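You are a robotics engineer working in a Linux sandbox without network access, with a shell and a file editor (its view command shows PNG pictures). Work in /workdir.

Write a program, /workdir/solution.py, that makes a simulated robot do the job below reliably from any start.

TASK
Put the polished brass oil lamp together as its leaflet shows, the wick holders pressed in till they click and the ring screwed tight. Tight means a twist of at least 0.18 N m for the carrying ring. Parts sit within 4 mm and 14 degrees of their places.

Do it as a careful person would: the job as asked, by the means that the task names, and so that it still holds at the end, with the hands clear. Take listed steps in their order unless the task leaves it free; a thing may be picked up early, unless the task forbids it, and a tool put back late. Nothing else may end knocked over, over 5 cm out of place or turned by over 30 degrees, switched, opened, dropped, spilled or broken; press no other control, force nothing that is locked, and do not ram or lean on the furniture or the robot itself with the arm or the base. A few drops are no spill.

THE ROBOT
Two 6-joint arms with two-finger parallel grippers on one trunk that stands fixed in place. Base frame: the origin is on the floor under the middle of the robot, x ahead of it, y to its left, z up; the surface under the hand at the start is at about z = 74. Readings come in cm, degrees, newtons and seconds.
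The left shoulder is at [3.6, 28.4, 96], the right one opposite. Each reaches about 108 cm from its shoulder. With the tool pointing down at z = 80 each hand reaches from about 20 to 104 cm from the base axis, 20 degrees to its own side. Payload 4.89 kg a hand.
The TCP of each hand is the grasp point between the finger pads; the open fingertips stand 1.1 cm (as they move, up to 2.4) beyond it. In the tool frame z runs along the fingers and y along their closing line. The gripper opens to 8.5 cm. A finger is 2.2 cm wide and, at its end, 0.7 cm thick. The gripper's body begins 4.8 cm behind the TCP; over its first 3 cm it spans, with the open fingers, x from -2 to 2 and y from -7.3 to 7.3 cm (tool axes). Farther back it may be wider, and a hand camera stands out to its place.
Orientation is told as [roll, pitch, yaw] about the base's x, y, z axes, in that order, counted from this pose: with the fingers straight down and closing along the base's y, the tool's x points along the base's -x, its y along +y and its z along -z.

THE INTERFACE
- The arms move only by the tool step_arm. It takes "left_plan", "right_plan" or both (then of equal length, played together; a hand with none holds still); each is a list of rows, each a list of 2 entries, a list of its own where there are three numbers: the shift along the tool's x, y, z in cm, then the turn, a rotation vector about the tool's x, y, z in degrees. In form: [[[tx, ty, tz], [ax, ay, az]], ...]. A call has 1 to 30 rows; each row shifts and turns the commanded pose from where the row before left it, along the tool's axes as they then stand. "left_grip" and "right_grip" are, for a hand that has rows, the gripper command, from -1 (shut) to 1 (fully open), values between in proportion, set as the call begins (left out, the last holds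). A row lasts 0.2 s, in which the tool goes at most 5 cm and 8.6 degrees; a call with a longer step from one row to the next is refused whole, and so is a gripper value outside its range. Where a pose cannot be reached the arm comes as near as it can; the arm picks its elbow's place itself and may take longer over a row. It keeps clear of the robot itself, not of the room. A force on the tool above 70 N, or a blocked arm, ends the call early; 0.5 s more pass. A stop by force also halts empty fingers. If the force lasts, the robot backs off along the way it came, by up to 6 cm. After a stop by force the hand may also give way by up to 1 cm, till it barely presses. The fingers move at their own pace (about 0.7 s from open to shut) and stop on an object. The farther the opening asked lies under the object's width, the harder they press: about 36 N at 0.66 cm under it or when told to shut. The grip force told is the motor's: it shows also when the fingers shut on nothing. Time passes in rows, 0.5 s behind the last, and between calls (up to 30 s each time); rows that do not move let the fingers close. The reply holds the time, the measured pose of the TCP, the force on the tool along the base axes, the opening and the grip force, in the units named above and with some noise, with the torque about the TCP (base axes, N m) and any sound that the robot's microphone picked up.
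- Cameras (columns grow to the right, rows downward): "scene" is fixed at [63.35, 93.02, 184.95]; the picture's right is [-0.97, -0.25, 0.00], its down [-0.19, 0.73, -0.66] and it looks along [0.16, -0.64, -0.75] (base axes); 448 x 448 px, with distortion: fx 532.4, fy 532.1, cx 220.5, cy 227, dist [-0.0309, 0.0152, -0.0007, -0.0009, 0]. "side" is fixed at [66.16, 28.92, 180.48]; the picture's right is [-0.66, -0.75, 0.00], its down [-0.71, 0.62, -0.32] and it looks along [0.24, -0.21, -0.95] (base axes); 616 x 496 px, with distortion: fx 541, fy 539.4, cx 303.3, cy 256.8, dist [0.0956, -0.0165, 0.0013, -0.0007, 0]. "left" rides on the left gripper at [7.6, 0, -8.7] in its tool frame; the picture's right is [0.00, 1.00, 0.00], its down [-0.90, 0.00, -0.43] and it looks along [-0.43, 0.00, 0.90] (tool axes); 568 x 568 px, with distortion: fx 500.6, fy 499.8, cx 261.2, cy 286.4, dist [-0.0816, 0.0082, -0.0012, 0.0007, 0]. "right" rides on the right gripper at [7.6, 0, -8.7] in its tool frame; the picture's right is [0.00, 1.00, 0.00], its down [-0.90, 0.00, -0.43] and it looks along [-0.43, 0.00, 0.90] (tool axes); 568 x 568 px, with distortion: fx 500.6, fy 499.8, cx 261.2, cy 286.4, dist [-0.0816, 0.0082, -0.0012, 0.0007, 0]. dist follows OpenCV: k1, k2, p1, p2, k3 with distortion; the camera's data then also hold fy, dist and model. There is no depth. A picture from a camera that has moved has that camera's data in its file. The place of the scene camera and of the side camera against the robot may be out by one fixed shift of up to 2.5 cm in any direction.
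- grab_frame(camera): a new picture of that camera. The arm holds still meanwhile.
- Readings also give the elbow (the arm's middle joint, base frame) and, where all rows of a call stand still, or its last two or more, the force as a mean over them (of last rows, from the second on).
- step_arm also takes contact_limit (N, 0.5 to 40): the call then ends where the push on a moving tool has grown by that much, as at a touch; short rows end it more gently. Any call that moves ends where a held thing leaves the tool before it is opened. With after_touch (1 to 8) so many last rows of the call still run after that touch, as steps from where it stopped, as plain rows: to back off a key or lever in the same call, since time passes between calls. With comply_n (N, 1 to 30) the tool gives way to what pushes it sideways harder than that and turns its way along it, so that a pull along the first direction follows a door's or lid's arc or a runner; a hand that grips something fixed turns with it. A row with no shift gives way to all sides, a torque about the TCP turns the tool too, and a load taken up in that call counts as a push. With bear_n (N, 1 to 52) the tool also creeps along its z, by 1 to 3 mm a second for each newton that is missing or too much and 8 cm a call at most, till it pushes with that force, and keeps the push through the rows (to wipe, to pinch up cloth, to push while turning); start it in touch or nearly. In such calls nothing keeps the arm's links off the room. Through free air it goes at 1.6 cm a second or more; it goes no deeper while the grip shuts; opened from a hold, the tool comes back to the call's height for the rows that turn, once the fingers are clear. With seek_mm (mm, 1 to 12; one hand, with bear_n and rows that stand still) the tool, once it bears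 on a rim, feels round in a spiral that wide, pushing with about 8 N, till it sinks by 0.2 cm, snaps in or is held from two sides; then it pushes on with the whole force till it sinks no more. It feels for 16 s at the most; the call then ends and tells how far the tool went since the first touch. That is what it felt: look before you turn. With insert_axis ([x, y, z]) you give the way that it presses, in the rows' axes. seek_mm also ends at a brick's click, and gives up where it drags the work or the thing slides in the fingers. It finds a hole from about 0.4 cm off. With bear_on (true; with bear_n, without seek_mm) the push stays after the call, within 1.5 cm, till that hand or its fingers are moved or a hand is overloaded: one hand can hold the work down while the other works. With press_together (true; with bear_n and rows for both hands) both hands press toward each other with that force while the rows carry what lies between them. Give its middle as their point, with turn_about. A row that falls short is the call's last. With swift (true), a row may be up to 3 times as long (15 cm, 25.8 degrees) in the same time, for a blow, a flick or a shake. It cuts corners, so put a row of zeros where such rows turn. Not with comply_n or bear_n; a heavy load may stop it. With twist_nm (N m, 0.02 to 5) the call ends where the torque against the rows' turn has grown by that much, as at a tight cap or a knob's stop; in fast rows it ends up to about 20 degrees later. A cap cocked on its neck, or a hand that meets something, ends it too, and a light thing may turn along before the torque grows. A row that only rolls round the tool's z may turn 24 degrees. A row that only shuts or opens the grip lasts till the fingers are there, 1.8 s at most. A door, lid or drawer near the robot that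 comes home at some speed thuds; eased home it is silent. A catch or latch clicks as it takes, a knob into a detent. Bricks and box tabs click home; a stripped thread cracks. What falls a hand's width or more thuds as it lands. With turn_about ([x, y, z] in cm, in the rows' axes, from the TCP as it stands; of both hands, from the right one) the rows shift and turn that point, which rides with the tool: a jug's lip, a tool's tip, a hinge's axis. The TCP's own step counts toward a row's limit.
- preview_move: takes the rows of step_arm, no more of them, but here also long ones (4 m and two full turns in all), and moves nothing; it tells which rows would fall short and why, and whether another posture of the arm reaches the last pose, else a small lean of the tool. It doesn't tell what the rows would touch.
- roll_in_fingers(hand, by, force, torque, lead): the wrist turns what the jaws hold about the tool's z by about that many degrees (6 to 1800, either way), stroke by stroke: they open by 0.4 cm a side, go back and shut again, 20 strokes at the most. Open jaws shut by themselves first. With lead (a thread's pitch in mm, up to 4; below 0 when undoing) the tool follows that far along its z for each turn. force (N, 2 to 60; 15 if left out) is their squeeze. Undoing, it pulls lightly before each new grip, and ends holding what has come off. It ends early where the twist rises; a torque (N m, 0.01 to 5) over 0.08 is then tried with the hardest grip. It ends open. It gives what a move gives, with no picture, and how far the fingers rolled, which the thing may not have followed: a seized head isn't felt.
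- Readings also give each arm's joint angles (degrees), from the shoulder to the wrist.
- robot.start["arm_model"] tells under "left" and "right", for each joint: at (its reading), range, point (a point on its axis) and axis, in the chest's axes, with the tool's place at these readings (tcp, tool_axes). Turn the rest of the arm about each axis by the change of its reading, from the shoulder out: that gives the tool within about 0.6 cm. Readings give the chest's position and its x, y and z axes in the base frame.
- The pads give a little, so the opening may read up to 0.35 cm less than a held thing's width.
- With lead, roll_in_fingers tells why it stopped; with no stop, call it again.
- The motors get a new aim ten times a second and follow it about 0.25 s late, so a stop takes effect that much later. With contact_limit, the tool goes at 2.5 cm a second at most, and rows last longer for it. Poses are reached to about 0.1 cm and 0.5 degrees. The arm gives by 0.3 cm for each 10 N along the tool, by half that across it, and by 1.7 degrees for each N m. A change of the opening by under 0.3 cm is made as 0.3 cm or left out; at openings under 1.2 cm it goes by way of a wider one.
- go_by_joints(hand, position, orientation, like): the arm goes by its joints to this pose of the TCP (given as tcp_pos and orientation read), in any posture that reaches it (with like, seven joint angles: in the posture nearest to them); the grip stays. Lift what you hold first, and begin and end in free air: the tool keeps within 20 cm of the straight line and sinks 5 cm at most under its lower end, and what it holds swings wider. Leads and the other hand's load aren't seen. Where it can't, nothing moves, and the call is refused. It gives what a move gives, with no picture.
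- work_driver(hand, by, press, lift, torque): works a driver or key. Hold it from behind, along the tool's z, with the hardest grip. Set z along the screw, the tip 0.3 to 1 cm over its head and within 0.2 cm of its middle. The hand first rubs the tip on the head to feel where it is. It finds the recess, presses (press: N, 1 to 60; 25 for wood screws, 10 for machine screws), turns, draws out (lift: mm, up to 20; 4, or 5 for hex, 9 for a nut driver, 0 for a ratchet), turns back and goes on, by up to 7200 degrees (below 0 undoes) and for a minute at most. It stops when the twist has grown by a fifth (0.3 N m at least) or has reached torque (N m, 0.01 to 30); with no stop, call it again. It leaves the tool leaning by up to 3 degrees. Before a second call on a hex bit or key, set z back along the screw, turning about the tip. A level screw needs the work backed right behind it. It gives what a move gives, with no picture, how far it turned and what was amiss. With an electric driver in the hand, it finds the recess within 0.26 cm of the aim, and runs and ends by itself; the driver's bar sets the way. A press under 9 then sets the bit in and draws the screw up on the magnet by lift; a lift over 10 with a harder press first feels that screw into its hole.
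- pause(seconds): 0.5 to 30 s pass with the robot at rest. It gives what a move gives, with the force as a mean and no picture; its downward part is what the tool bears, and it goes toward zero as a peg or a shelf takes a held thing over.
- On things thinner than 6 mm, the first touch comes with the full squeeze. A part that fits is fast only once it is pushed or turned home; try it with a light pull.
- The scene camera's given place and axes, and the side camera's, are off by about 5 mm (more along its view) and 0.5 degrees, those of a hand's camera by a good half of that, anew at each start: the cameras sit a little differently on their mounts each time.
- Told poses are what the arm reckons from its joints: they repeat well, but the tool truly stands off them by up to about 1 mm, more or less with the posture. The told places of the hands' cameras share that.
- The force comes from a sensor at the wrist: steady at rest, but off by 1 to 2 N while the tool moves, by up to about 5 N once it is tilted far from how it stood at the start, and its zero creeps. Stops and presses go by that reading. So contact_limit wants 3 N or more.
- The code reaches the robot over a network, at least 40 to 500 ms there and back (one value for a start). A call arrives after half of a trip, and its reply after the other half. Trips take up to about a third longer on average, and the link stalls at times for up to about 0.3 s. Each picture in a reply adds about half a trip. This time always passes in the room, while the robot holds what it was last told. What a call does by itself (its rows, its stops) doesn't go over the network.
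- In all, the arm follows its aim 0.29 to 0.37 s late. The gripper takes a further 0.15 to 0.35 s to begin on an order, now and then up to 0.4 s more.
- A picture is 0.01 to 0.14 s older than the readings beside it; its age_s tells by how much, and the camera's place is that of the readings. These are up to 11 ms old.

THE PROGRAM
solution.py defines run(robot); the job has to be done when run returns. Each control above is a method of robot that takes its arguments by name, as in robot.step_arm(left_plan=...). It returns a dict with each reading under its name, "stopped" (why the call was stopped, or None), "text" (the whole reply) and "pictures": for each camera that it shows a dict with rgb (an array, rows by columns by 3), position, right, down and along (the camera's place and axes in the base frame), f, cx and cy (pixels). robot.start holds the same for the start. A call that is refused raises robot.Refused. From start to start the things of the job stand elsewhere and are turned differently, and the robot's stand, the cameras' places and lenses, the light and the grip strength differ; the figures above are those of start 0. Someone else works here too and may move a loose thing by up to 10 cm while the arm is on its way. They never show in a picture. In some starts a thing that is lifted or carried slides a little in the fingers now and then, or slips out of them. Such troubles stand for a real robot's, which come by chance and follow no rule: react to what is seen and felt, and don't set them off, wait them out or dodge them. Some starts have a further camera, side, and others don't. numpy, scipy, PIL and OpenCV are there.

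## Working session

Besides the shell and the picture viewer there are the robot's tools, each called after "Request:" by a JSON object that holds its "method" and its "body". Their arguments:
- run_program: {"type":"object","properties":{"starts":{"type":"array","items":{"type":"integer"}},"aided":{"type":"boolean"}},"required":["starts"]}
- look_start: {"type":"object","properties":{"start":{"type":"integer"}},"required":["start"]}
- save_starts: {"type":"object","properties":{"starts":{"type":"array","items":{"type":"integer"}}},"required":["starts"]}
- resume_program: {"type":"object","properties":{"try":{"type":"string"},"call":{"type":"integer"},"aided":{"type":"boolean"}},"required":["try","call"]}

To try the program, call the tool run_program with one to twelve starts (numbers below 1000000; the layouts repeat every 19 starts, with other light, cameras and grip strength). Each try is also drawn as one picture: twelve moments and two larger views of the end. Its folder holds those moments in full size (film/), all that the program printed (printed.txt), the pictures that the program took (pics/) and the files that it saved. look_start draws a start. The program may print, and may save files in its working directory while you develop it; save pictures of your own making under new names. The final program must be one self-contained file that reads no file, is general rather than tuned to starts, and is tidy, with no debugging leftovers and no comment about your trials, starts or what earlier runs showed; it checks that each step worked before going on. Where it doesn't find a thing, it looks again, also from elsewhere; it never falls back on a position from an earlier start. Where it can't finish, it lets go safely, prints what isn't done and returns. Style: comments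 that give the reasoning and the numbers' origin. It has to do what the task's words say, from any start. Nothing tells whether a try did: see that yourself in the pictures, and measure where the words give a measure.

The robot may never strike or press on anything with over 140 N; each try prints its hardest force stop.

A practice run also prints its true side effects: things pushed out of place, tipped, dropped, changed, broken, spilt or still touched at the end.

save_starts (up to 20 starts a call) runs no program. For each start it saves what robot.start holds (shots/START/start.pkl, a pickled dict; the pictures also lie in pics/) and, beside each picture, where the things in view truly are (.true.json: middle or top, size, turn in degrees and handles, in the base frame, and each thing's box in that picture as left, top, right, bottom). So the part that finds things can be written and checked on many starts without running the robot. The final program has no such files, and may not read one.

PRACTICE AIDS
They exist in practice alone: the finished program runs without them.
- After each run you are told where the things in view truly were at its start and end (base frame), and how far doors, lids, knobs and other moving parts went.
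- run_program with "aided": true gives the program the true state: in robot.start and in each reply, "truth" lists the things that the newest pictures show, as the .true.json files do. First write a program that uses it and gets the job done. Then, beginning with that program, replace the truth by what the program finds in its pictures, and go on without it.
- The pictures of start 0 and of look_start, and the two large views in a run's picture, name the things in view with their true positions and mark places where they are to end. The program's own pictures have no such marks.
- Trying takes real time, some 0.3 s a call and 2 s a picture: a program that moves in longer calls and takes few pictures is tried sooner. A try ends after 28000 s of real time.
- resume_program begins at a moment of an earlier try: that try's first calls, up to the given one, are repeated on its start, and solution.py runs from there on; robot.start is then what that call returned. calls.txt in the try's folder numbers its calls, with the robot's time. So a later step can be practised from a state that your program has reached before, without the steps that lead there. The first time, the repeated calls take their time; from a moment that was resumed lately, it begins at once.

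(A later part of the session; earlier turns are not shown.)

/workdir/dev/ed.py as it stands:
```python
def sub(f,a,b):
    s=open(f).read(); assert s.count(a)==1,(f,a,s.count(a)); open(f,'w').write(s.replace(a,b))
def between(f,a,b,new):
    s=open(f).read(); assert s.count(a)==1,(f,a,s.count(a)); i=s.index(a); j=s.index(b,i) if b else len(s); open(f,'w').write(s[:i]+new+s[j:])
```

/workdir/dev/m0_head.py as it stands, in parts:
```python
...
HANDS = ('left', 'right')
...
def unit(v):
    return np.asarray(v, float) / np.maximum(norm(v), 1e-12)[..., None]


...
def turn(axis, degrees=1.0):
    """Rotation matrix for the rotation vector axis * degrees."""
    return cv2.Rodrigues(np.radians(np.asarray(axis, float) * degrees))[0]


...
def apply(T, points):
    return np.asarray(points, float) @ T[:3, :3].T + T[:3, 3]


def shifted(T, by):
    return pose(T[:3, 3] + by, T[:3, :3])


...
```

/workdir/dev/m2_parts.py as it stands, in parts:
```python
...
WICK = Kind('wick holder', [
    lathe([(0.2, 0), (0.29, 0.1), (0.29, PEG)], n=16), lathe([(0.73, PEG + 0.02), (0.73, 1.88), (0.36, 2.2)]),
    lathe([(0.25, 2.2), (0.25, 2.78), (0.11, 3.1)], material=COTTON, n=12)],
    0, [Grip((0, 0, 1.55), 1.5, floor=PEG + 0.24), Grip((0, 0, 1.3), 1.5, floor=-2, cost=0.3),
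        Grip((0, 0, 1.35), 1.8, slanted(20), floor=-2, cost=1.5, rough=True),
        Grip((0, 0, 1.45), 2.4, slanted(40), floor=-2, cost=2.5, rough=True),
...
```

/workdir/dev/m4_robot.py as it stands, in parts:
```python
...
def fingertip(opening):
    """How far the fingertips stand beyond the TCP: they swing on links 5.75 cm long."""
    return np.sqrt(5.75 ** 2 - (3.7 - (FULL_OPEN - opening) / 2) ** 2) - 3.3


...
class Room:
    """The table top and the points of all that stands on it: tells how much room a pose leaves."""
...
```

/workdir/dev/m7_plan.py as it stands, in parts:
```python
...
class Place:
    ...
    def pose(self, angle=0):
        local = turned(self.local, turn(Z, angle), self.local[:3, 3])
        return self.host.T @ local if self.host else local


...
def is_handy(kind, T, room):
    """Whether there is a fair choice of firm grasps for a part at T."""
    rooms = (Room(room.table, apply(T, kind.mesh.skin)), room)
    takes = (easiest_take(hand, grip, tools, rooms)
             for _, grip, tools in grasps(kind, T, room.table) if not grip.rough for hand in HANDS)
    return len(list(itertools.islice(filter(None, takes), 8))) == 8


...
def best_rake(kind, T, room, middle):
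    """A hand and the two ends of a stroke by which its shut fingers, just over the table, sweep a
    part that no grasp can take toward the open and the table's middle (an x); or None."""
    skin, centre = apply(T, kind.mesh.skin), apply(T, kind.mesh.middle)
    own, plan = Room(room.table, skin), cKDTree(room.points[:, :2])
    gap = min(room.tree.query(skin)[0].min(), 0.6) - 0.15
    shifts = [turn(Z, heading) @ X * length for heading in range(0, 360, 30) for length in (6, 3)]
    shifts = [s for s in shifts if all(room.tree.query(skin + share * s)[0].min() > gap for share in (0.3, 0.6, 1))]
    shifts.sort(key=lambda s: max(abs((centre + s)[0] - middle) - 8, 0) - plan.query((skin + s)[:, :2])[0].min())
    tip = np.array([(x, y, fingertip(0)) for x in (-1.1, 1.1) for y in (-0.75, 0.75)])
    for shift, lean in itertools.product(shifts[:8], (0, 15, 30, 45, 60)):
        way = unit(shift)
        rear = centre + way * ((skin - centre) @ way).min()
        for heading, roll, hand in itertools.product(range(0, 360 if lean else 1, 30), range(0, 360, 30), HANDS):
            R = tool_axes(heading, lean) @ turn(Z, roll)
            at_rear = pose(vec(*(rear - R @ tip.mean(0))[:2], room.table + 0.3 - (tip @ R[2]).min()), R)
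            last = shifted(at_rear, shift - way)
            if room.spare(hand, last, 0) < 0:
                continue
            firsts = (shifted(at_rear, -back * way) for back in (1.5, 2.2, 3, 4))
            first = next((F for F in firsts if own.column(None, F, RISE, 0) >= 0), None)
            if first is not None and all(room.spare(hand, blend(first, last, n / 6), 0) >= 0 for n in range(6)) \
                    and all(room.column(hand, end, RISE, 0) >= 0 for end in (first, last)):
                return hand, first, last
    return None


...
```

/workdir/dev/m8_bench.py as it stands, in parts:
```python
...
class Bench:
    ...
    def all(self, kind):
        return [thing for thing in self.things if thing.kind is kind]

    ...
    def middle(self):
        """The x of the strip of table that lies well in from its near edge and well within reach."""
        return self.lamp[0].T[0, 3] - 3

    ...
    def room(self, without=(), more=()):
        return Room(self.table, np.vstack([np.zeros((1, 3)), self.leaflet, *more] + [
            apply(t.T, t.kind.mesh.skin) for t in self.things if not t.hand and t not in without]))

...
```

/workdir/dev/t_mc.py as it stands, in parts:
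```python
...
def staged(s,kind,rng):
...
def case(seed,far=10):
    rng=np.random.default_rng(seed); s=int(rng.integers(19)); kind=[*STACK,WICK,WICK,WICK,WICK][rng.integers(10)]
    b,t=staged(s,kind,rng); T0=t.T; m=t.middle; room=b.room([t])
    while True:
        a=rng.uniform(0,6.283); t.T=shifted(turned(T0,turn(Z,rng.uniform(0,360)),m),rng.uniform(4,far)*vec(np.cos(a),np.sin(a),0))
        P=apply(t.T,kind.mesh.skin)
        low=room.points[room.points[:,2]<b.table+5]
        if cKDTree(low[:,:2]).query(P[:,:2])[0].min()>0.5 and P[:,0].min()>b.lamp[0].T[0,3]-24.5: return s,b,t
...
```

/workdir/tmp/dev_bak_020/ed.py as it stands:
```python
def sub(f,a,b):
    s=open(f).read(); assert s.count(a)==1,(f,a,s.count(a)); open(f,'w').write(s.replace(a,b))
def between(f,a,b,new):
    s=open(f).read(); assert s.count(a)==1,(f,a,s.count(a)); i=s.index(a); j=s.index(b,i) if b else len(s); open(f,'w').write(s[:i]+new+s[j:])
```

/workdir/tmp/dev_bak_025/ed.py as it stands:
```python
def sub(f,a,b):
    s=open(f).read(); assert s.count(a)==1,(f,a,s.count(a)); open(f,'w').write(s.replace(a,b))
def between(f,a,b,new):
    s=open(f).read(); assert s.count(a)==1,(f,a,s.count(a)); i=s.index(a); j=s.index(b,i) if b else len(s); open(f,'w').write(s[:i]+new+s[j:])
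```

```bash
cd /workdir/dev; cat > /tmp/p.py <<'E'
import sys; sys.path.insert(0,'/workdir/dev')
from ed import *
between('m7_plan.py','def best_rake(','        way = unit(shift)','''def best_rake(kind, T, room, middle):
    """A hand and the two ends of a stroke by which its shut fingers, just over the table, sweep a
    part that no grasp can take toward the open and the table's middle (an x); or None."""
    skin, centre = apply(T, kind.mesh.skin), apply(T, kind.mesh.middle)
    own, plan = Room(room.table, skin), cKDTree(room.points[:, :2])

    def merit(shift):
        """The room around the part and on the robot's side of it, less its distance from the middle."""
        corridor = (centre + shift - np.outer((0, 0, 4, 8), X))[:, :2]
        return np.minimum(plan.query(corridor)[0], 8).mean() - 0.3 * max(abs((centre + shift)[0] - middle) - 8, 0)

    gap = min(room.tree.query(skin)[0].min(), 0.6) - 0.15
    shifts = [turn(Z, heading) @ X * length for heading in range(0, 360, 30) for length in (8, 4)]
    shifts = [s for s in shifts if merit(s) > merit(0)
              and all(room.tree.query(skin + n / 4 * s)[0].min() > gap for n in range(1, 5))]
    tip = np.array([(x, y, fingertip(0)) for x in (-1.1, 1.1) for y in (-0.75, 0.75)])
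    for shift, lean in itertools.product(sorted(shifts, key=merit, reverse=True), (0, 15, 30, 45, 60)):
''')
E
python3 /tmp/p.py; cat > t_rake.py <<'E'
from t_mc import *
import time as _time
def trial(b,t,tag):
    for k in range(4):
        t0=_time.time(); r=best_rake(t.kind,t.T,b.room([t]),b.middle()); print(tag,t.middle,r and (r[0],r[1][:3,3],r[2][:3,3],r[1][:3,2]),round(_time.time()-t0,1),flush=True)
        if not r: break
        d=(r[2]-r[1])[:3,3]; t.T=shifted(t.T,d-unit(d)*1)
        if is_handy(t.kind,t.T,b.room([t])): print('handy',t.middle); break
for seed in (1055,1082):
    s,b,t=case(seed); trial(b,t,seed)
for p,h in (((101,-30.1),99),((103,-29),0),((108,-35),0),((112,-40),40),((92,-8),0),((91,5),0),((88.6,5),0),((73.5,5),90),((87.6,-32),0)):
    b,t=staged(9,WICK,np.random.default_rng(0)); t.T=pose((*p,b.table),turn(Z,h))@WICK.rests[0]; trial(b,t,p)
E
python3 t_rake.py
```

```text
1055 [89.25  5.94 74.72] ('right', array([89.25,  7.35, 76.85]), array([89.25, -1.85, 76.85]), array([ 0.  ,  0.71, -0.71])) 0.3
handy [89.25 -2.26 74.72]
1082 [95.49  4.98 74.79] None 4.1
(101, -30.1) [101.   -30.1   74.74] ('right', array([103.58, -29.31,  77.01]), array([ 95.61, -33.91,  77.01]), array([ 0.25,  0.43, -0.87])) 1.3
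handy [ 93.9  -34.2   74.74]
(103, -29) [103.   -29.    74.74] ('right', array([103.96, -27.33,  76.88]), array([ 99.36, -35.3 ,  76.88]), array([ 0.35,  0.61, -0.71])) 0.5
(103, -29) [ 98.9  -36.1   74.74] ('right', array([ 99.74, -33.55,  76.97]), array([ 95.49, -40.91,  76.97]), array([ 0.26,  0.  , -0.97])) 0.0
handy [ 95.15 -42.6   74.74]
(108, -35) [108.   -35.    74.74] ('right', array([109.28, -34.26,  76.81]), array([101.32, -38.86,  76.81]), array([ 0.61,  0.35, -0.71])) 0.2
(108, -35) [100.9  -39.1   74.74] ('right', array([101.74, -36.55,  76.94]), array([ 97.49, -43.91,  76.94]), array([ 0.26,  0.  , -0.97])) 0.0
handy [ 97.15 -45.6   74.74]
(112, -40) [112.   -40.    74.74] None 1.3
(92, -8) [92.   -8.   74.74] ('right', array([92.26, -5.45, 77.01]), array([ 88.01, -12.81,  77.01]), array([ 0.5 ,  0.  , -0.87])) 0.7
handy [ 88.25 -14.5   74.74]
(91, 5) [91.    5.   74.74] None 2.7
(88.6, 5) [88.6   5.   74.74] None 2.5
(73.5, 5) [73.5   5.   74.74] ('left', array([73.63,  2.35, 76.96]), array([69.38,  9.71, 76.96]), array([ 0.43,  0.25, -0.87])) 0.4
handy [69.75 11.5  74.74]
(87.6, -32) [ 87.6  -32.    74.74] None 6.7
```

```bash
cd /workdir/dev; cat > /tmp/p.py <<'E'
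import sys; sys.path.insert(0,'/workdir/dev')
from ed import *
sub('m7_plan.py','(0, 15, 30, 45, 60)):','(0, 15, 30, 45, 60, 70)):')
sub('m7_plan.py','range(0, 360 if lean else 1, 30), range(0, 360, 30), HANDS','range(0, 360 if lean else 1, 15), range(0, 360, 30), HANDS')
sub('m7_plan.py','for length in (8, 4)]','for length in (8, 5, 3)]')
E
python3 /tmp/p.py; python3 t_rake.py | grep -v "^(10[138]"; ls ../runs/027_start161/state*
```

```text
1055 [89.25  5.94 74.72] ('right', array([89.25,  7.35, 76.85]), array([89.25, -1.85, 76.85]), array([ 0.  ,  0.71, -0.71])) 0.6
handy [89.25 -2.26 74.72]
1082 [95.49  4.98 74.79] ('left', array([94.32,  8.71, 77.01]), array([96.07,  5.68, 77.01]), array([-0.  , -0.71, -0.71])) 9.2
1082 [96.74  2.81 74.79] ('right', array([94.79, -1.44, 76.92]), array([96.54,  1.59, 76.92]), array([ 0.18,  0.68, -0.71])) 9.1
1082 [97.99  4.98 74.79] ('left', array([96.37,  8.65, 76.92]), array([99.12,  3.89, 76.92]), array([ 0.18, -0.68, -0.71])) 1.9
1082 [100.24   1.08  74.79] ('right', array([99.38,  2.96, 77.01]), array([99.38, -6.24, 77.01]), array([ 0.35,  0.61, -0.71])) 0.2
handy [100.24  -7.12  74.79]
handy [101.   -38.3   74.74]
handy [ 95.15 -42.6   74.74]
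handy [ 97.15 -45.6   74.74]
(112, -40) [112.   -40.    74.74] ('right', array([111.56, -38.33,  76.97]), array([107.31, -45.7 ,  76.97]), array([ 0.68,  0.18, -0.71])) 2.1
(112, -40) [108.25 -46.5   74.74] ('right', array([109.81, -46.5 ,  76.81]), array([100.61, -46.5 ,  76.81]), array([ 0.71,  0.  , -0.71])) 0.3
handy [100.05 -46.5   74.74]
(92, -8) [92.   -8.   74.74] ('right', array([92.26, -5.45, 77.01]), array([ 88.01, -12.81,  77.01]), array([ 0.5 ,  0.  , -0.87])) 1.3
handy [ 88.25 -14.5   74.74]
(91, 5) [91.    5.   74.74] ('left', array([91.  ,  9.76, 76.97]), array([91.  ,  6.26, 76.97]), array([-0.  , -0.71, -0.71])) 7.2
(91, 5) [91.    2.5  74.74] ('right', array([92.  , -1.66, 76.88]), array([90.25,  1.37, 76.88]), array([ 0.18,  0.68, -0.71])) 5.8
(91, 5) [89.75  4.67 74.74] None 4.2
(88.6, 5) [88.6   5.   74.74] ('right', array([89.04,  0.29, 76.88]), array([89.04,  3.79, 76.88]), array([-0.18,  0.68, -0.71])) 5.2
(88.6, 5) [88.6   7.5  74.74] ('left', array([87.45, 11.21, 77.01]), array([89.2 ,  8.18, 77.01]), array([-0.13, -0.48, -0.87])) 4.2
(88.6, 5) [89.85  5.33 74.74] None 4.5
(73.5, 5) [73.5   5.   74.74] ('left', array([73.51,  2.64, 76.96]), array([69.26, 10.01, 76.96]), array([ 0.48,  0.13, -0.87])) 0.7
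handy [69.75 11.5  74.74]
(87.6, -32) [ 87.6  -32.    74.74] None 20.2
../runs/027_start161/state_103.pkl
../runs/027_start161/state_128.pkl
../runs/027_start161/state_148.pkl
../runs/027_start161/state_253.pkl
../runs/027_start161/state_295.pkl
../runs/027_start161/state_332.pkl
../runs/027_start161/state_38.pkl
../runs/027_start161/state_382.pkl
../runs/027_start161/state_61.pkl
../runs/027_start161/state_83.pkl
```

```bash
cd /workdir/dev; ls; wc -l m*.py; cat mk.sh mkt.sh final.sh
```

```text
base0.py
dbg.py
e1.py
e2.py
e3.py
e4.py
e5.py
e6.py
ed.py
final.sh
geomfit.py
grid.py
kin0.py
lib.py
lint.py
m0_head.py
m1_mesh.py
m2_parts.py
m3_vision.py
m4_robot.py
m5_find.py
m6_arms.py
m7_plan.py
m8_bench.py
m9_job.py
mk.sh
mkcar.py
mklay.py
mkt.sh
mont.py
show.sh
t1.py
t_140.py
t_140b.py
t_140c.py
t_140d.py
t_161.py
t_161b.py
t_any.py
t_cam.py
t_col.py
t_col2.py
t_detect.py
t_far.py
t_geo.py
t_held.py
t_leaf.py
t_mc.py
t_odd.py
t_plan.py
t_rake.py
t_risk.py
t_shade.py
t_slide.py
t_stat.py
t_stat2.py
t_sw.py
t_way.py
    86 m0_head.py
    89 m1_mesh.py
   111 m2_parts.py
   332 m3_vision.py
   176 m4_robot.py
   230 m5_find.py
   199 m6_arms.py
   208 m7_plan.py
   348 m8_bench.py
   511 m9_job.py
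    11 mkcar.py
    26 mklay.py
    17 mont.py
  2344 total
#!/bin/bash
# mk.sh extra.py [state.pkl] : debugging build
cd /workdir/dev; cat m[0-9]_*.py dbg.py > ../solution.py
if [ -n "$2" ]; then python3 -c "
import pickle,base64,zlib
print('STATE=pickle.loads(__import__(\"zlib\").decompress(__import__(\"base64\").b64decode(%r)))'%base64.b64encode(zlib.compress(open('$2','rb').read())))" >> ../solution.py; else echo 'STATE=None' >> ../solution.py; fi
cat $1 >> ../solution.py; python3 -m py_compile ../solution.py
#!/bin/bash
# mkt.sh state.pkl N 'python statements run on the loaded job s' : debugging build that stops after N mounts
cd /workdir/dev; ./mk.sh e5.py $1
cat >> ../solution.py <<EOT
_Job2=Job
class Job(_Job2):
    left=$2
    def survey(s):
        super().survey()
        $3
    def mount(s,kind):
        if kind not in s.skip:
            if s.left==0: raise Lost('test ends')
            s.left-=1
        super().mount(kind)
EOT
python3 -m py_compile ../solution.py
#!/bin/bash
# final.sh : the program without its debugging prints
cd /workdir/dev; cat m[0-9]_*.py | grep -v "^ *print('  " > ../solution.py; python3 -m py_compile ../solution.py
```

```bash
cd /workdir/dev; cat m0_head.py m1_mesh.py m2_parts.py
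```

```text
"""Put the brass oil lamp together as its leaflet shows.

Leaflet: 1 foot, 2 baluster, 3 drip pan, 4 shade bracket, 5 oil font, 6 font lid,
7 carrying ring (screwed on), 8 four wick holders (pressed in), 9 two shades.

The parts are found with the hand cameras by fitting the outlines of small mesh models.
Each grasp is chosen by trying hands, headings and leans against a model of the arm and
of what stands on the table. Units: cm, degrees, newtons; base frame unless said otherwise.
"""
import contextlib
import functools
import itertools

import cv2
import numpy as np
from scipy import ndimage
from scipy.spatial import cKDTree
from scipy.spatial.transform import Rotation

X, Y, Z = np.eye(3)
HANDS = ('left', 'right')


# ------------------------------------------------------------------ poses (4 x 4 matrices)

def vec(*values):
    return np.array(values, float)


def norm(v):
    return np.linalg.norm(v, axis=-1)


def unit(v):
    return np.asarray(v, float) / np.maximum(norm(v), 1e-12)[..., None]


def wrap(angle, period=360.0):
    return (angle + period / 2) % period - period / 2


def heading_of(v):
    return np.degrees(np.arctan2(v[1], v[0]))


def angle_between(a, b):
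    return np.degrees(np.arccos(np.clip(unit(a) @ unit(b), -1, 1)))


def turn(axis, degrees=1.0):
    """Rotation matrix for the rotation vector axis * degrees."""
    return cv2.Rodrigues(np.radians(np.asarray(axis, float) * degrees))[0]


def rotvec(R):
    return Rotation.from_matrix(R).as_rotvec(degrees=True)


def pose(p=(0, 0, 0), R=np.eye(3)):
    T = np.eye(4)
    T[:3, :3], T[:3, 3] = R, p
    return T


def inverse(T):
    return pose(-T[:3, :3].T @ T[:3, 3], T[:3, :3].T)


def apply(T, points):
    return np.asarray(points, float) @ T[:3, :3].T + T[:3, 3]


def shifted(T, by):
    return pose(T[:3, 3] + by, T[:3, :3])


def turned(T, R, about):
    return pose(about + R @ (T[:3, 3] - about), R @ T[:3, :3])


def blend(A, B, share):
    """The pose that lies this share of the way from A to B."""
    return pose(A[:3, 3] + share * (B[:3, 3] - A[:3, 3]),
                A[:3, :3] @ turn(rotvec(A[:3, :3].T @ B[:3, :3]), share))


# ------------------------------------------------------------------ meshes

NOTHING, BRASS, HOLE, COTTON, OIL, BLACK, WOOD = range(7)


class Mesh:
    """Triangles with a material each, from pieces (corners, triangles, material)."""

    def __init__(self, *pieces):
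        first = np.cumsum([0] + [len(p[0]) for p in pieces])
        self.corners = np.vstack([p[0] for p in pieces])
        self.faces = np.vstack([np.asarray(p[1]) + n for p, n in zip(pieces, first)])
        self.material = np.concatenate([np.full(len(p[1]), p[2]) for p in pieces])
        sides = {}
        for n, (a, b, c) in enumerate(self.faces.tolist()):
            for ends in ((a, b), (b, c), (c, a)):
                sides.setdefault((min(ends), max(ends)), []).append(n)
        self.edges = np.array(list(sides))
        self.edge_faces = np.array([(f[0], f[-1]) for f in sides.values()])
        low, high = self.corners.min(0), self.corners.max(0)
        self.middle = (low + high) / 2
        self.radius = norm(self.corners - self.middle).max()
        # Points over the surface, one to each 0.35 cm cell, and their materials.
        tri = self.corners[self.faces]
        area = norm(np.cross(tri[:, 1] - tri[:, 0], tri[:, 2] - tri[:, 0])) / 2
        face = np.repeat(np.arange(len(tri)), np.ceil(area * 40).astype(int))
        weights = np.random.default_rng(0).dirichlet((1, 1, 1), len(face))
        points = np.vstack([tri.reshape(-1, 3), np.einsum('nk,nkd->nd', weights, tri[face])])
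        kept = np.unique(np.floor(points / 0.35) @ (1, 1e3, 1e6), return_index=True)[1]
        self.skin, self.skin_material = points[kept], np.r_[np.repeat(self.material, 3), self.material[face]][kept]


def loft(rings, material, closed=False):
    """A skin over rings of equally many points (counter-clockwise, from the bottom up)."""
    rings = np.asarray(rings, float)
    m, n = rings.shape[:2]
    faces = []
    for i in range(m if closed else m - 1):
        for j in range(n):
            a, b = i * n + j, i * n + (j + 1) % n
            c, d = (i + 1) % m * n + (j + 1) % n, (i + 1) % m * n + j
            faces += [(a, b, c), (a, c, d)]
    corners = rings.reshape(-1, 3)
    if not closed:
        corners = np.vstack([corners, rings[0].mean(0), rings[-1].mean(0)])
        for j in range(n):
            faces += [(m * n, (j + 1) % n, j), (m * n + 1, (m - 1) * n + j, (m - 1) * n + (j + 1) % n)]
    return corners, faces, material


def circle(r, z, x=0.0, y=0.0, n=24):
    a = np.arange(n) * 2 * np.pi / n
    return np.c_[x + r * np.cos(a), y + r * np.sin(a), np.full(n, z)]


def rectangle(hx, hy, z, x=0.0, y=0.0):
    return np.array([(x + i * hx, y + j * hy, z) for i, j in ((1, 1), (-1, 1), (-1, -1), (1, -1))])


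def lathe(profile, x=0.0, y=0.0, material=BRASS, n=24):
    return loft([circle(r, z, x, y, n) for r, z in profile], material)


def box(hx, hy, z0, z1, x=0.0, y=0.0, material=BRASS):
    return loft([rectangle(hx, hy, z0, x, y), rectangle(hx, hy, z1, x, y)], material)


def patch(outline, material):
    """A one-sided flat spot, such as the dark mouth of a hole."""
    return np.asarray(outline), [(0, i, i + 1) for i in range(1, len(outline) - 1)], material


def placed(piece, T):
    return apply(T, piece[0]), piece[1], piece[2]


def bar(a, b, r):
    along = unit(np.subtract(b, a))
    side = unit(np.cross(along, Z if abs(along[2]) < 0.9 else X))
    return placed(lathe([(r, 0), (r, norm(np.subtract(b, a)))], n=12),
                  pose(a, np.c_[side, np.cross(along, side), along]))


def hoop(radius, r, z):
    """A torus in the x-z plane."""
    return loft([apply(pose((0, 0, z), turn(Y, a)) @ pose((radius, 0, 0)), circle(r, 0, n=10)[::-1])
                 for a in np.arange(0, 360, 18.0)], BRASS, closed=True)


# ------------------------------------------------------------------ the parts
# Sizes were measured from close pictures. Each part's own z runs up its axis as it sits on
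# the lamp, from its underside.

class Grip:
    """Where the pads meet a part: the point, the width there, the closing lines (None: any line
    across the axis) and the level (own z) that the pads must stay above. In a rough grip the
    part may turn, so it only serves for carries that don't tilt it."""

    def __init__(self, point, width, lines=None, floor=0.1, cost=0.0, rough=False):
        self.point, self.width, self.lines, self.floor = vec(*point), width, lines, floor
        self.cost, self.rough = cost, rough


def slanted(*angles, about=Y):
    """Closing lines at these angles to a part's own x, which is level while it rests."""
    return [turn(about, sign * angle) @ X for angle in angles for sign in (1, -1)]


class Kind:
    """A sort of thing. spin is the turn about its axis that changes nothing (0: any turn);
    leans are the tilts of that axis at which it can rest on the table."""

    def __init__(self, name, pieces, spin, grips=(), leans=(0,)):
        self.name, self.pieces, self.mesh, self.spin, self.grips = name, pieces, Mesh(*pieces), spin, grips
        self.rests = [self.resting(lean) for lean in leans]

    def resting(self, lean):
        """Its pose with its middle over the origin and its lowest point at z = 0."""
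        R = turn(X, lean)
        middle = R @ self.mesh.middle
        return pose((-middle[0], -middle[1], -(self.mesh.corners @ R[2]).min()), R)


def lug(x, y):
    """The steel plate and screw by which block and rack are fixed to the table."""
    return [box(0.9, 0.9, 0, 0.2, x, y, NOTHING), box(0.35, 0.35, 0.2, 0.45, x, y, NOTHING)]


ROD_TIP = 19.0                       # top of the rod over the table
SOCKET, SOCKET_TOP = 4.0, 3.4        # the font's sockets lie at (+-4, +-4), their mouths this high
PEG = 0.8                            # length of a wick holder's peg
WICK_SHOULDER = 2.2                  # level of its shoulder, on which the wick stands
THREAD = 0.55                        # the ring's thread takes this far over its seat
SLOT, SLOT_TOP = 7.6, 1.4            # the bracket's slots lie this far out, their mouths this high
TAB = 1.35                           # length of a shade's tab, up to its collar
BLOCK_HOLES, BLOCK_TOP = (-6, -2, 2, 6), 1.5
RACK_SLOTS, RACK_TOP = (-2.8, 2.8), 1.65

FOOT = Kind('lamp foot', [
    lathe([(6.68, 0), (6.68, 0.33), (4.5, 1.38), (1.6, 2.3), (1.47, 2.31), (1.47, 2.65)], n=56),
    loft([rectangle(0.4, 0.4, 2), rectangle(0.4, 0.4, 17.2), rectangle(0.22, 0.22, 18.0)], BRASS),
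    lathe([(0.25, 17.8), (0.25, ROD_TIP - 0.1), (0.2, ROD_TIP - 0.04)], n=12)], 90)
BALUSTER = Kind('baluster', [
    lathe([(1.47, 0), (1.47, 0.43), (1.0, 0.85), (1.53, 1.5), (1.72, 2.15), (1.45, 3.06), (1.03, 4.0),
           (1.39, 4.2), (1.39, 4.6)]),
    patch(circle(0.62, 4.61), HOLE), patch(circle(0.62, -0.01)[::-1], HOLE)],
    0, [Grip((0, 0, 2.15), 3.45)], (0, 83, 97))
PAN = Kind('drip pan', [
    lathe([(5.26, 0), (6.15, 0.58), (6.15, 0.86), (5.0, 0.3)], n=56),
    lathe([(1.15, 0), (1.15, 1.8)]), patch(circle(0.62, 1.81), HOLE)],
    0, [Grip((0, 0, 1.45), 2.3, floor=0.55)])
BRACKET = Kind('shade bracket', [
    lathe([(1.2, 0), (1.2, 1.4)]), box(7.2, 0.28, 0.04, 0.96), patch(rectangle(0.45, 0.45, 1.41), HOLE),
    *[piece for x in (-SLOT, SLOT) for piece in (
        box(0.64, 0.94, 0, SLOT_TOP - 0.03, x), patch(rectangle(0.26, 0.55, SLOT_TOP - 0.02, x), HOLE))]],
    180, [Grip((0, 0, 0.95), 2.4, [Y], floor=0.15),
          Grip((0, 0, 0.95), 2.4, slanted(60, about=Z), floor=0.15, cost=1.5, rough=True),
          Grip((0, 0, 1.1), 2.4, slanted(45, 32, about=Z), floor=0.7, cost=2.5, rough=True)])
FONT = Kind('oil font', [
    lathe([(1.85, 0), (2.3, 0.8), (2.81, 1.58), (2.88, 2.4), (2.51, 3.6)], n=32),
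    patch(circle(2.19, 3.61, n=32), OIL), patch(circle(0.9, 3.62), BRASS), patch(rectangle(0.44, 0.44, 3.63), HOLE),
    *[placed(piece, pose(R=turn(Z, angle))) for angle in (45, 135, 225, 315) for piece in (
        lathe([(0.58, 2.0), (0.86, 2.47), (0.86, 3.28), (0.97, SOCKET_TOP)], SOCKET * 2 ** 0.5),
        patch(circle(0.34, SOCKET_TOP + 0.01, SOCKET * 2 ** 0.5, n=16), HOLE),
        bar((2.4, 0, 1.55), (4.8, 0, 1.37), 0.48), bar((4.7, 0, 1.32), (5.55, 0, 1.7), 0.46))]],
    90, [Grip((0, 0, 2.1), 5.8, [X, Y], floor=0.5)])
LID = Kind('font lid', [
    lathe([(2.42, 0), (2.42, 0.7), (0.93, 1.78), (1.33, 2.39), (1.41, 3.03), (1.0, 3.8), (1.08, 3.91),
           (1.08, 4.2)], n=32),
    patch(circle(0.62, 4.21), HOLE), patch(circle(0.62, -0.01)[::-1], HOLE)],
    0, [Grip((0, 0, 2.85), 2.8, floor=1.5)], (0, 114))
RING = Kind('carrying ring', [
    lathe([(1.28, 0), (1.28, 0.97), (0.75, 1.07), (0.65, 1.5)]), hoop(1.7, 0.33, 3.33)],
    180, [Grip((0, 0, 3.33), 4.0, [X], floor=0.3), Grip((0, 0, 0.55), 2.55, [X], floor=-2, cost=1.5),
          Grip((0, 0, 3.33), 4.0, slanted(20, 35), floor=-2, cost=1.5, rough=True)], (104, 0))
WICK = Kind('wick holder', [
    lathe([(0.2, 0), (0.29, 0.1), (0.29, PEG)], n=16), lathe([(0.73, PEG + 0.02), (0.73, 1.88), (0.36, 2.2)]),
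    lathe([(0.25, 2.2), (0.25, 2.78), (0.11, 3.1)], material=COTTON, n=12)],
    0, [Grip((0, 0, 1.55), 1.5, floor=PEG + 0.24), Grip((0, 0, 1.3), 1.5, floor=-2, cost=0.3),
        Grip((0, 0, 1.35), 1.8, slanted(20), floor=-2, cost=1.5, rough=True),
        Grip((0, 0, 1.45), 2.4, slanted(40), floor=-2, cost=2.5, rough=True),
        Grip((0, 0, 1.55), 3.1, [Z] + slanted(75), floor=-2, cost=3.5, rough=True)], (90,))
SHIELD = ((0.84, 2.18), (2.46, 4.03), (2.49, 7.28), (1.36, 7.09))       # half of a shade's outline
SHADE = Kind('lamp shade', [
    *[loft([[(x, y, z) for x, z in outline[::-1]] for y in (-0.1, 0.1)], BRASS) for outline in (
        [*SHIELD, *[(-x, z) for x, z in SHIELD[::-1]]], [(1.36, 7.09), (0, 8.67), (-1.36, 7.09)])],
    box(0.74, 0.36, TAB, 2.29), box(0.48, 0.18, 0, TAB)],
    180, [Grip((0, 0, 7.2), 0.2, [Y], floor=5.0), Grip((0, 0, 6.2), 4.96, [X], floor=3.0, cost=1.0)], (90,))
BLOCK = Kind('wooden block', [
    box(8, 1.6, 0, BLOCK_TOP, material=WOOD), *[patch(circle(0.38, BLOCK_TOP + 0.01, x), HOLE) for x in BLOCK_HOLES],
    *[piece for x in (-8.85, 8.85) for piece in lug(x, 0)]], 180)
RACK = Kind('shade rack', [
    box(1.8, 4.5, 0, RACK_TOP, material=WOOD), *[piece for y in (-5.35, 5.35) for piece in lug(0, y)]], 180)
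IN_RACK = [pose((0, y, 0.3)) for y in RACK_SLOTS]
FULL_RACK = Kind('rack with the shades', RACK.pieces + [placed(p, T) for T in IN_RACK for p in SHADE.pieces], 180)

STACK = (BALUSTER, PAN, BRACKET, FONT, LID, RING)           # the leaflet's order, steps 2 to 7
SEAT = dict(zip(STACK, 2.6 + np.cumsum([0, 4.6, 1.8, 1.4, 3.6, 4.2])))     # collar plus the parts' heights
```

```bash
cd /workdir/dev; cat m3_vision.py
```

```text
# ------------------------------------------------------------------ pictures and outline fitting

class Thing:
    """A part and its pose: in the base frame, or in the tool's axes while a hand holds it.
    Without a kind it is the small correction of a camera's pose."""

    def __init__(self, kind=None, T=np.eye(4), place=None):
        self.kind, self.T, self.hand = kind, T, None
        self.place = place                     # the rod, socket or slot that holds it, if any

    def at(self, tools):
        return tools[self.hand] @ self.T if self.hand else self.T

    @property
    def middle(self):
        return apply(self.T, self.kind.mesh.middle)


class Mount(Thing):
    """The errors of a hand's camera: T corrects its place, gains its brightness and colour cast."""

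    gains = 1.0


class View:
    """One picture of a hand camera, with the hands' poses and openings at that moment."""

    def __init__(self, picture, hand, mount, tools, openings):
        self.f = vec(picture['f'], picture.get('fy', picture['f']))
        self.centre = vec(picture['cx'], picture['cy'])
        self.dist = np.array(picture.get('dist', np.zeros(5)), float)
        u, _, vt = np.linalg.svd(np.c_[picture['right'], picture['down'], picture['along']])
        self.told = pose(picture['position'], u @ vt)
        # The mount's error holds for all pictures of this camera, the arm's for this one only.
        self.hand, self.mount, self.error, self.tools = hand, mount, Thing(), tools
        self.grippers = [(gripper_mesh(round(openings[h], 1), h == hand), tools[h]) for h in HANDS]
        self.size = vec(*picture['rgb'].shape[1::-1])
        self.colours = cv2.GaussianBlur(picture['rgb'].astype(np.float32), (0, 0), 0.7)
        self.develop()

    def develop(self):
        r, g, b = np.moveaxis(self.colours * np.float32(self.mount.gains), 2, 0)
        # The channels are linear in the colours, so a blurred edge keeps its place.
        self.yellow, self.light, self.gold = (r + g) / 2 - 1.2 * b, (r + 2 * g + b) / 4, 0.7 * g - 1.1 * b
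        # Yellow over light reads about 0.8 on brass, 0.4 on wood, below 0 on the table and on paper.
        self.warm = self.yellow > 0.2 * self.light + 2

    @property
    def T(self):
        return self.told @ self.mount.T @ self.error.T

    def pixels(self, local):
        """Pixels of points given in the camera's own axes."""
        x, y = (local[..., :2] / np.maximum(local[..., 2:], 0.5)).T
        k1, k2, p1, p2, k3 = self.dist
        r2 = np.minimum(x * x + y * y, 2.0)
        k = 1 + r2 * (k1 + r2 * (k2 + r2 * k3))
        return np.array([x * k + 2 * p1 * x * y + p2 * (r2 + 2 * x * x),
                         y * k + p1 * (r2 + 2 * y * y) + 2 * p2 * x * y]).T * self.f + self.centre

    def project(self, points):
        return self.pixels(apply(inverse(self.T), points))

    def rays(self, uv):
        """The rays (x, y, 1) through these pixels, in the camera's own axes."""
        flat = cv2.undistortPoints(((np.reshape(uv, (-1, 1, 2)) - self.centre) / self.f), np.eye(3), self.dist)[:, 0]
        return np.c_[flat, np.ones(len(flat))]

    def on_level(self, uv, z):
        """Where the rays through these pixels meet the level z."""
        rays = self.rays(uv) @ self.T[:3, :3].T
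        return self.T[:3, 3] + rays * ((z - self.T[2, 3]) / np.minimum(rays[:, 2], -1e-3))[:, None]

    def inside(self, uv, border=2):
        return np.all((uv >= border) & (uv <= self.size - 1 - border), axis=-1)

    def stage(self, thing, others=()):
        """The thing as body 0, with whatever may hide it or lie behind it; None if it is out of view."""
        bodies = [(t.kind.mesh, t.at(self.tools)) for t in [thing] + [t for t in others if t is not thing]]
        bodies += self.grippers
        middles = apply(inverse(self.T), [apply(T, mesh.middle) for mesh, T in bodies])
        spread = np.degrees(np.arcsin(np.minimum(vec(*[mesh.radius for mesh, _ in bodies]) / norm(middles), 1)))
        if angle_between(middles[0], Z) > spread[0] + 40:
            return None
        near = angle_between(middles, middles[0]) < spread + spread[0] + 2
        return Stage(self, [body for body, keep in zip(bodies, near) if keep])


def balance(views):
    """Sets a camera's gains from pictures whose middle thirds show mostly the table. The colour
    limits in this program hold where the table reads red 86, green 99, blue 79."""
    thirds = np.vstack([np.array_split(view.colours[::4, ::4], 3)[1].reshape(-1, 3) for view in views])
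    views[0].mount.gains = vec(86, 99, 79) / np.maximum(np.median(thirds, 0), 1)
    for view in views:
        view.develop()


def sample(image, uv):
    return ndimage.map_coordinates(image, [uv[..., 1], uv[..., 0]], order=1, mode='nearest')


class Stage:
    """Meshes (mesh, pose) as one camera sees them: tells what lies in front along a ray."""

    def __init__(self, view, bodies):
        self.view, self.bodies = view, bodies
        self.local, self.front = [], []
        tris, material, owner = [], [], []
        for n, (mesh, T) in enumerate(bodies):
            local = apply(inverse(view.T) @ T, mesh.corners)
            tri = local[mesh.faces]
            front = np.einsum('ij,ij->i', np.cross(tri[:, 1] - tri[:, 0], tri[:, 2] - tri[:, 0]), tri[:, 0]) < 0
            keep = front & (tri[:, :, 2].min(1) > 1.0)
            self.local.append(local)
            self.front.append(front)
            tris.append(tri[keep])
            material.append(mesh.material[keep])
            owner.append(np.full(keep.sum(), n))
        tris = np.concatenate(tris)
        self.flat, self.nearness = tris[:, :, :2] / tris[:, :, 2:], 1 / tris[:, :, 2]
        self.low, self.high = self.flat.min(1), self.flat.max(1)
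        # A last entry stands for the empty background.
        self.material = np.append(np.concatenate(material), NOTHING)
        self.owner = np.append(np.concatenate(owner), -1)

    def hit(self, xy):
        """Material, body and depth of the nearest face along the rays (x, y, 1)."""
        face, depth = np.full(len(xy), -1), np.full(len(xy), np.inf)
        if len(xy):
            some = np.flatnonzero(np.all((self.high >= xy.min(0)) & (self.low <= xy.max(0)), 1))
            low, high, x, y = self.low[some], self.high[some], xy[:, :1], xy[:, 1:]
            ray, tri = np.nonzero((x >= low[:, 0]) & (x <= high[:, 0]) & (y >= low[:, 1]) & (y <= high[:, 1]))
            tri = some[tri]
            d = self.flat[tri] - xy[ray, None]
            a, b = np.roll(d, -1, 1), np.roll(d, -2, 1)
            w = a[..., 1] * b[..., 0] - a[..., 0] * b[..., 1]
            inside = (w >= 0).all(1) & (w.sum(1) > 1e-14)
            ray, tri, w = ray[inside], tri[inside], w[inside]
            z = w.sum(1) / (w * self.nearness[tri]).sum(1)
            order = np.argsort(-z)
            face[ray[order]], depth[ray[order]] = tri[order], z[order]
        return self.material[face], self.owner[face], depth

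    def outline(self, n, spacing=3.0):
        """Points (own axes) on body n where two materials meet in the picture, with the
        picture's normal there and the materials behind and ahead of it."""
        mesh, local, front, view = self.bodies[n][0], self.local[n], self.front[n], self.view
        f0, f1 = mesh.edge_faces.T
        ends = mesh.edges[(front[f0] != front[f1]) | ((f0 == f1) & front[f0])]
        ends = ends[local[ends, 2].min(1) > 1.0]
        flat = local[ends, :2] / local[ends, 2:]
        length = np.minimum(norm(flat[:, 1] - flat[:, 0]) * view.f[0], 2000)
        total = np.cumsum(length)
        marks = np.arange(spacing / 2, total[-1] if len(total) else 0, spacing)
        edge = np.searchsorted(total, marks)
        share = ((total[edge] - marks) / length[edge])[:, None]
        a, b = ends[edge].T
        own = mesh.corners[a] * share + mesh.corners[b] * (1 - share)
        point = local[a] * share + local[b] * (1 - share)
        normal = unit(flat[edge, 1] - flat[edge, 0])[:, ::-1] * (1, -1)
        keep = view.inside(view.pixels(point), 4)
        own, point, normal = own[keep], point[keep], normal[keep]
        xy, step = point[:, :2] / point[:, 2:], normal * 1.2 / view.f[0]
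        (m0, _, z0), (m1, _, z1) = self.hit(xy - step), self.hit(xy + step)
        # Seen if nothing lies well in front of it on either side.
        keep = (m0 != m1) & (np.minimum(z0, z1) > point[:, 2] - 1.0)
        owners = self.hit(np.vstack([xy - step, xy + step]))[1].reshape(2, -1)
        keep &= np.where(z0 < z1, owners[0], owners[1]) == n
        return own[keep], normal[keep], m0[keep], m1[keep]


# What each material reads, roughly, in the yellow, the light and the gold channel.
READINGS = vec((-10, 70, 10, -20, 0, -5, 45), (85, 85, 20, 170, 60, 30, 105), (-25, 35, 5, -65, -10, -10, -10))


def expected_edges(stage):
    """The points (own axes) of body 0's outline that should show well, with their normals in the
    picture, the channel that shows them best and the sign of its step along the normal."""
    own, normal, m0, m1 = stage.outline(0)

    def beside(material):
        return (m0 == material) | (m1 == material)

    channel = np.select([beside(HOLE), beside(BRASS) & beside(WOOD), beside(BRASS) | beside(WOOD)], [1, 2, 0], 1)
    step = READINGS[channel, m1] - READINGS[channel, m0]
    return [a[np.abs(step) >= 40] for a in (own, normal, channel, np.sign(step))]


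def match_edges(stage, reach):
    """Looks along the normals of body 0's outline, reach pixels each way, for the edges that
    belong there. Gives the points (own axes), the normals, the pixels found and which were found."""
    view = stage.view
    own, normal, channel, sign = expected_edges(stage)
    uv = view.project(apply(stage.bodies[0][1], own))
    offsets = np.arange(-reach - 1.5, reach + 1.6, 0.5)
    line = uv[:, None] + normal[:, None] * offsets[:, None]
    profile = np.choose(channel[:, None], [sample(image, line) for image in (view.yellow, view.light, view.gold)])
    rise, offsets = (profile[:, 4:] - profile[:, :-4]) * sign[:, None], offsets[2:-2]
    peak = np.zeros(rise.shape, bool)
    peak[:, 1:-1] = (rise[:, 1:-1] >= rise[:, :-2]) & (rise[:, 1:-1] > rise[:, 2:]) & (rise[:, 1:-1] > 8)
    # Highlights on the brass make strong inner edges, so nearness counts beside strength.
    merit = peak * np.minimum(rise, 30) * np.exp(-0.5 * (offsets / (reach + 0.5)) ** 2)
    best, rows = np.clip(merit.argmax(1), 1, len(offsets) - 2), np.arange(len(uv))
    a, b, c = rise[rows, best - 1], rise[rows, best], rise[rows, best + 1]
    offset = offsets[best] + np.clip(0.25 * (a - c) / np.minimum(a - 2 * b + c, -1e-6), -0.5, 0.5)
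    return own, normal, uv + normal * offset[:, None], merit.max(1) > 0


def support(views, thing, others):
    """The share of the thing's visible outline that lies on an edge, and how many points it has."""
    found = [np.zeros(0, bool)]
    for view in views:
        stage = view.stage(thing, others)
        if stage:
            # 0.07 cm is what the models may be off by.
            away = norm(apply(stage.bodies[0][1], thing.kind.mesh.middle) - view.T[:3, 3])
            found.append(match_edges(stage, max(1.5, round(0.14 * view.f[0] / away) / 2))[3])
    found = np.concatenate(found)
    return found.sum() / max(len(found), 1), len(found)


def find_turn(views, thing, others, headings):
    """Gives an upright thing that of these headings at which its outline lies closest to the pictures' edges."""
    def misfit(heading):
        thing.T = pose(thing.T[:3, 3], turn(Z, heading))
        misses = [vec(2)]
        for stage in filter(None, (view.stage(thing, others) for view in views)):
            own, _, uv, found = match_edges(stage, 3)
            misses.append(np.where(found, np.minimum(norm(stage.view.project(apply(thing.T, own)) - uv), 2), 2))
        return np.concatenate(misses).mean()

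    thing.T = pose(thing.T[:3, 3], turn(Z, min(headings, key=misfit)))


class Play:
    """How far some things may be off together: spreads along (cm) and about (degrees) a frame's axes."""

    def __init__(self, things, frame, shift, swing):
        # The frame is squared up, or its rounding errors would multiply from fit to fit.
        self.things, self.frame, self.used = things, pose(frame[:3, 3], turn(rotvec(frame[:3, :3]))), np.zeros(6)
        self.spread = np.r_[np.broadcast_to(shift, 3), np.radians(np.broadcast_to(swing, 3))]

    def slopes(self, frame, points, gradient):
        gradient = gradient @ frame[:3, :3]
        return np.c_[gradient, np.cross(apply(inverse(frame), points), gradient)] * self.spread

    def frame_in(self, view):
        hand = self.things[0].hand
        return view.tools[hand] @ self.frame if hand else self.frame

    def move(self, by):
        self.used += by
        by = by * self.spread
        moved = self.frame @ pose(by[:3], turn(np.degrees(by[3:])))
        for thing in self.things:
            thing.T = moved @ inverse(self.frame) @ thing.T
        self.frame = moved


def sliding(things, shift, swing):
    """The play of things that stay on their level and keep their lean."""
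    return Play(things, pose(things[0].middle), (shift, shift, 0), (0, 0, swing))


def wobble(view, shift=0.05):
    """The play of one picture's camera: the arm truly stands up to 0.1 cm off its told pose."""
    return Play([view.error], np.eye(4), shift, shift / 2)


def fit(views, others, plays, reaches):
    """Moves things and cameras within their plays until the outlines lie on the pictures' edges.
    Each round looks so many pixels far for the edges."""
    things = list(dict.fromkeys(t for play in plays for t in play.things if t.kind))
    for reach in reaches:
        slopes, misses = [np.zeros((0, 6 * len(plays)))], [np.zeros(0)]
        for view in views:
            for thing in things:
                stage = view.stage(thing, others)
                if not stage:
                    continue
                own, normal, uv, found = match_edges(stage, reach)
                if found.sum() < max(6, 0.3 * len(found)):
                    continue
                own, normal, uv = own[found], normal[found], uv[found]
                points = apply(stage.bodies[0][1], own)
                local = apply(inverse(view.T), points)
                gradient = np.c_[normal, -(normal * local[:, :2]).sum(1) / local[:, 2]] * view.f[0] / local[:, 2:]
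                gradient = gradient @ view.T[:3, :3].T
                rows = np.zeros((len(own), len(plays), 6))
                for n, play in enumerate(plays):
                    if thing in play.things:
                        rows[:, n] = play.slopes(play.frame_in(view), points, gradient)
                    elif view.mount in play.things or view.error in play.things:
                        rows[:, n] = -play.slopes(view.T, points, gradient)
                slopes.append(rows.reshape(len(own), -1))
                misses.append(((view.pixels(local) - uv) * normal).sum(1))
        slopes, misses = np.vstack(slopes), np.concatenate(misses)
        used = np.concatenate([play.used for play in plays])
        step = np.zeros(len(used))
        for _ in range(6):
            # Stray edges count little. Neighbouring points err alike, hence the low weight of each.
            weight = 0.2 / (1 + ((misses + slopes @ step) / (reach / 3)) ** 2)
            step = np.linalg.solve(slopes.T @ (slopes * weight[:, None]) + np.eye(len(used)),
                                   -slopes.T @ (weight * misses) - used)
        for play, by in zip(plays, step.reshape(-1, 6)):
            play.move(by)


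def sweep(views, others, play, count=21):
    """Moves the things to where, on a grid over their whole play, their outline meets the most
    edges. It finds what lies too far off for a fit. Tells by how much that place is better."""
    axes = [np.linspace(-1, 1, count) if spread else [0] for spread in play.spread]
    grid = np.stack(np.meshgrid(*axes), -1).reshape(-1, 6)
    moves = grid * play.spread
    turns = Rotation.from_rotvec(moves[:, 3:]).as_matrix().transpose(0, 2, 1).astype(np.float32)
    score, total = np.zeros(len(grid)), 1
    for view in views:
        images, frame = np.array([view.yellow, view.light, view.gold]), play.frame_in(view)
        for stage in filter(None, (view.stage(thing, others) for thing in play.things)):
            edges = expected_edges(stage)
            own, normal, channel, sign = (a[::1 + len(a) * len(play.things) // 150] for a in edges)
            moved = apply(inverse(frame) @ stage.bodies[0][1], own) @ turns + moves[:, None, :3]
            uv = view.project(apply(frame, moved))
            ends = [np.clip(uv + side * normal, 0, view.size - 1).round().astype(int) for side in (-2.5, 2.5)]
            behind, ahead = (images[channel, end[..., 1], end[..., 0]] for end in ends)
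            score += np.clip((ahead - behind) * sign / 30, -0.3, 1).sum(1)
            total += len(own)
    score = score / total - 0.02 * norm(grid)
    play.move(grid[score.argmax()])
    return score.max() - score[len(grid) // 2]
```

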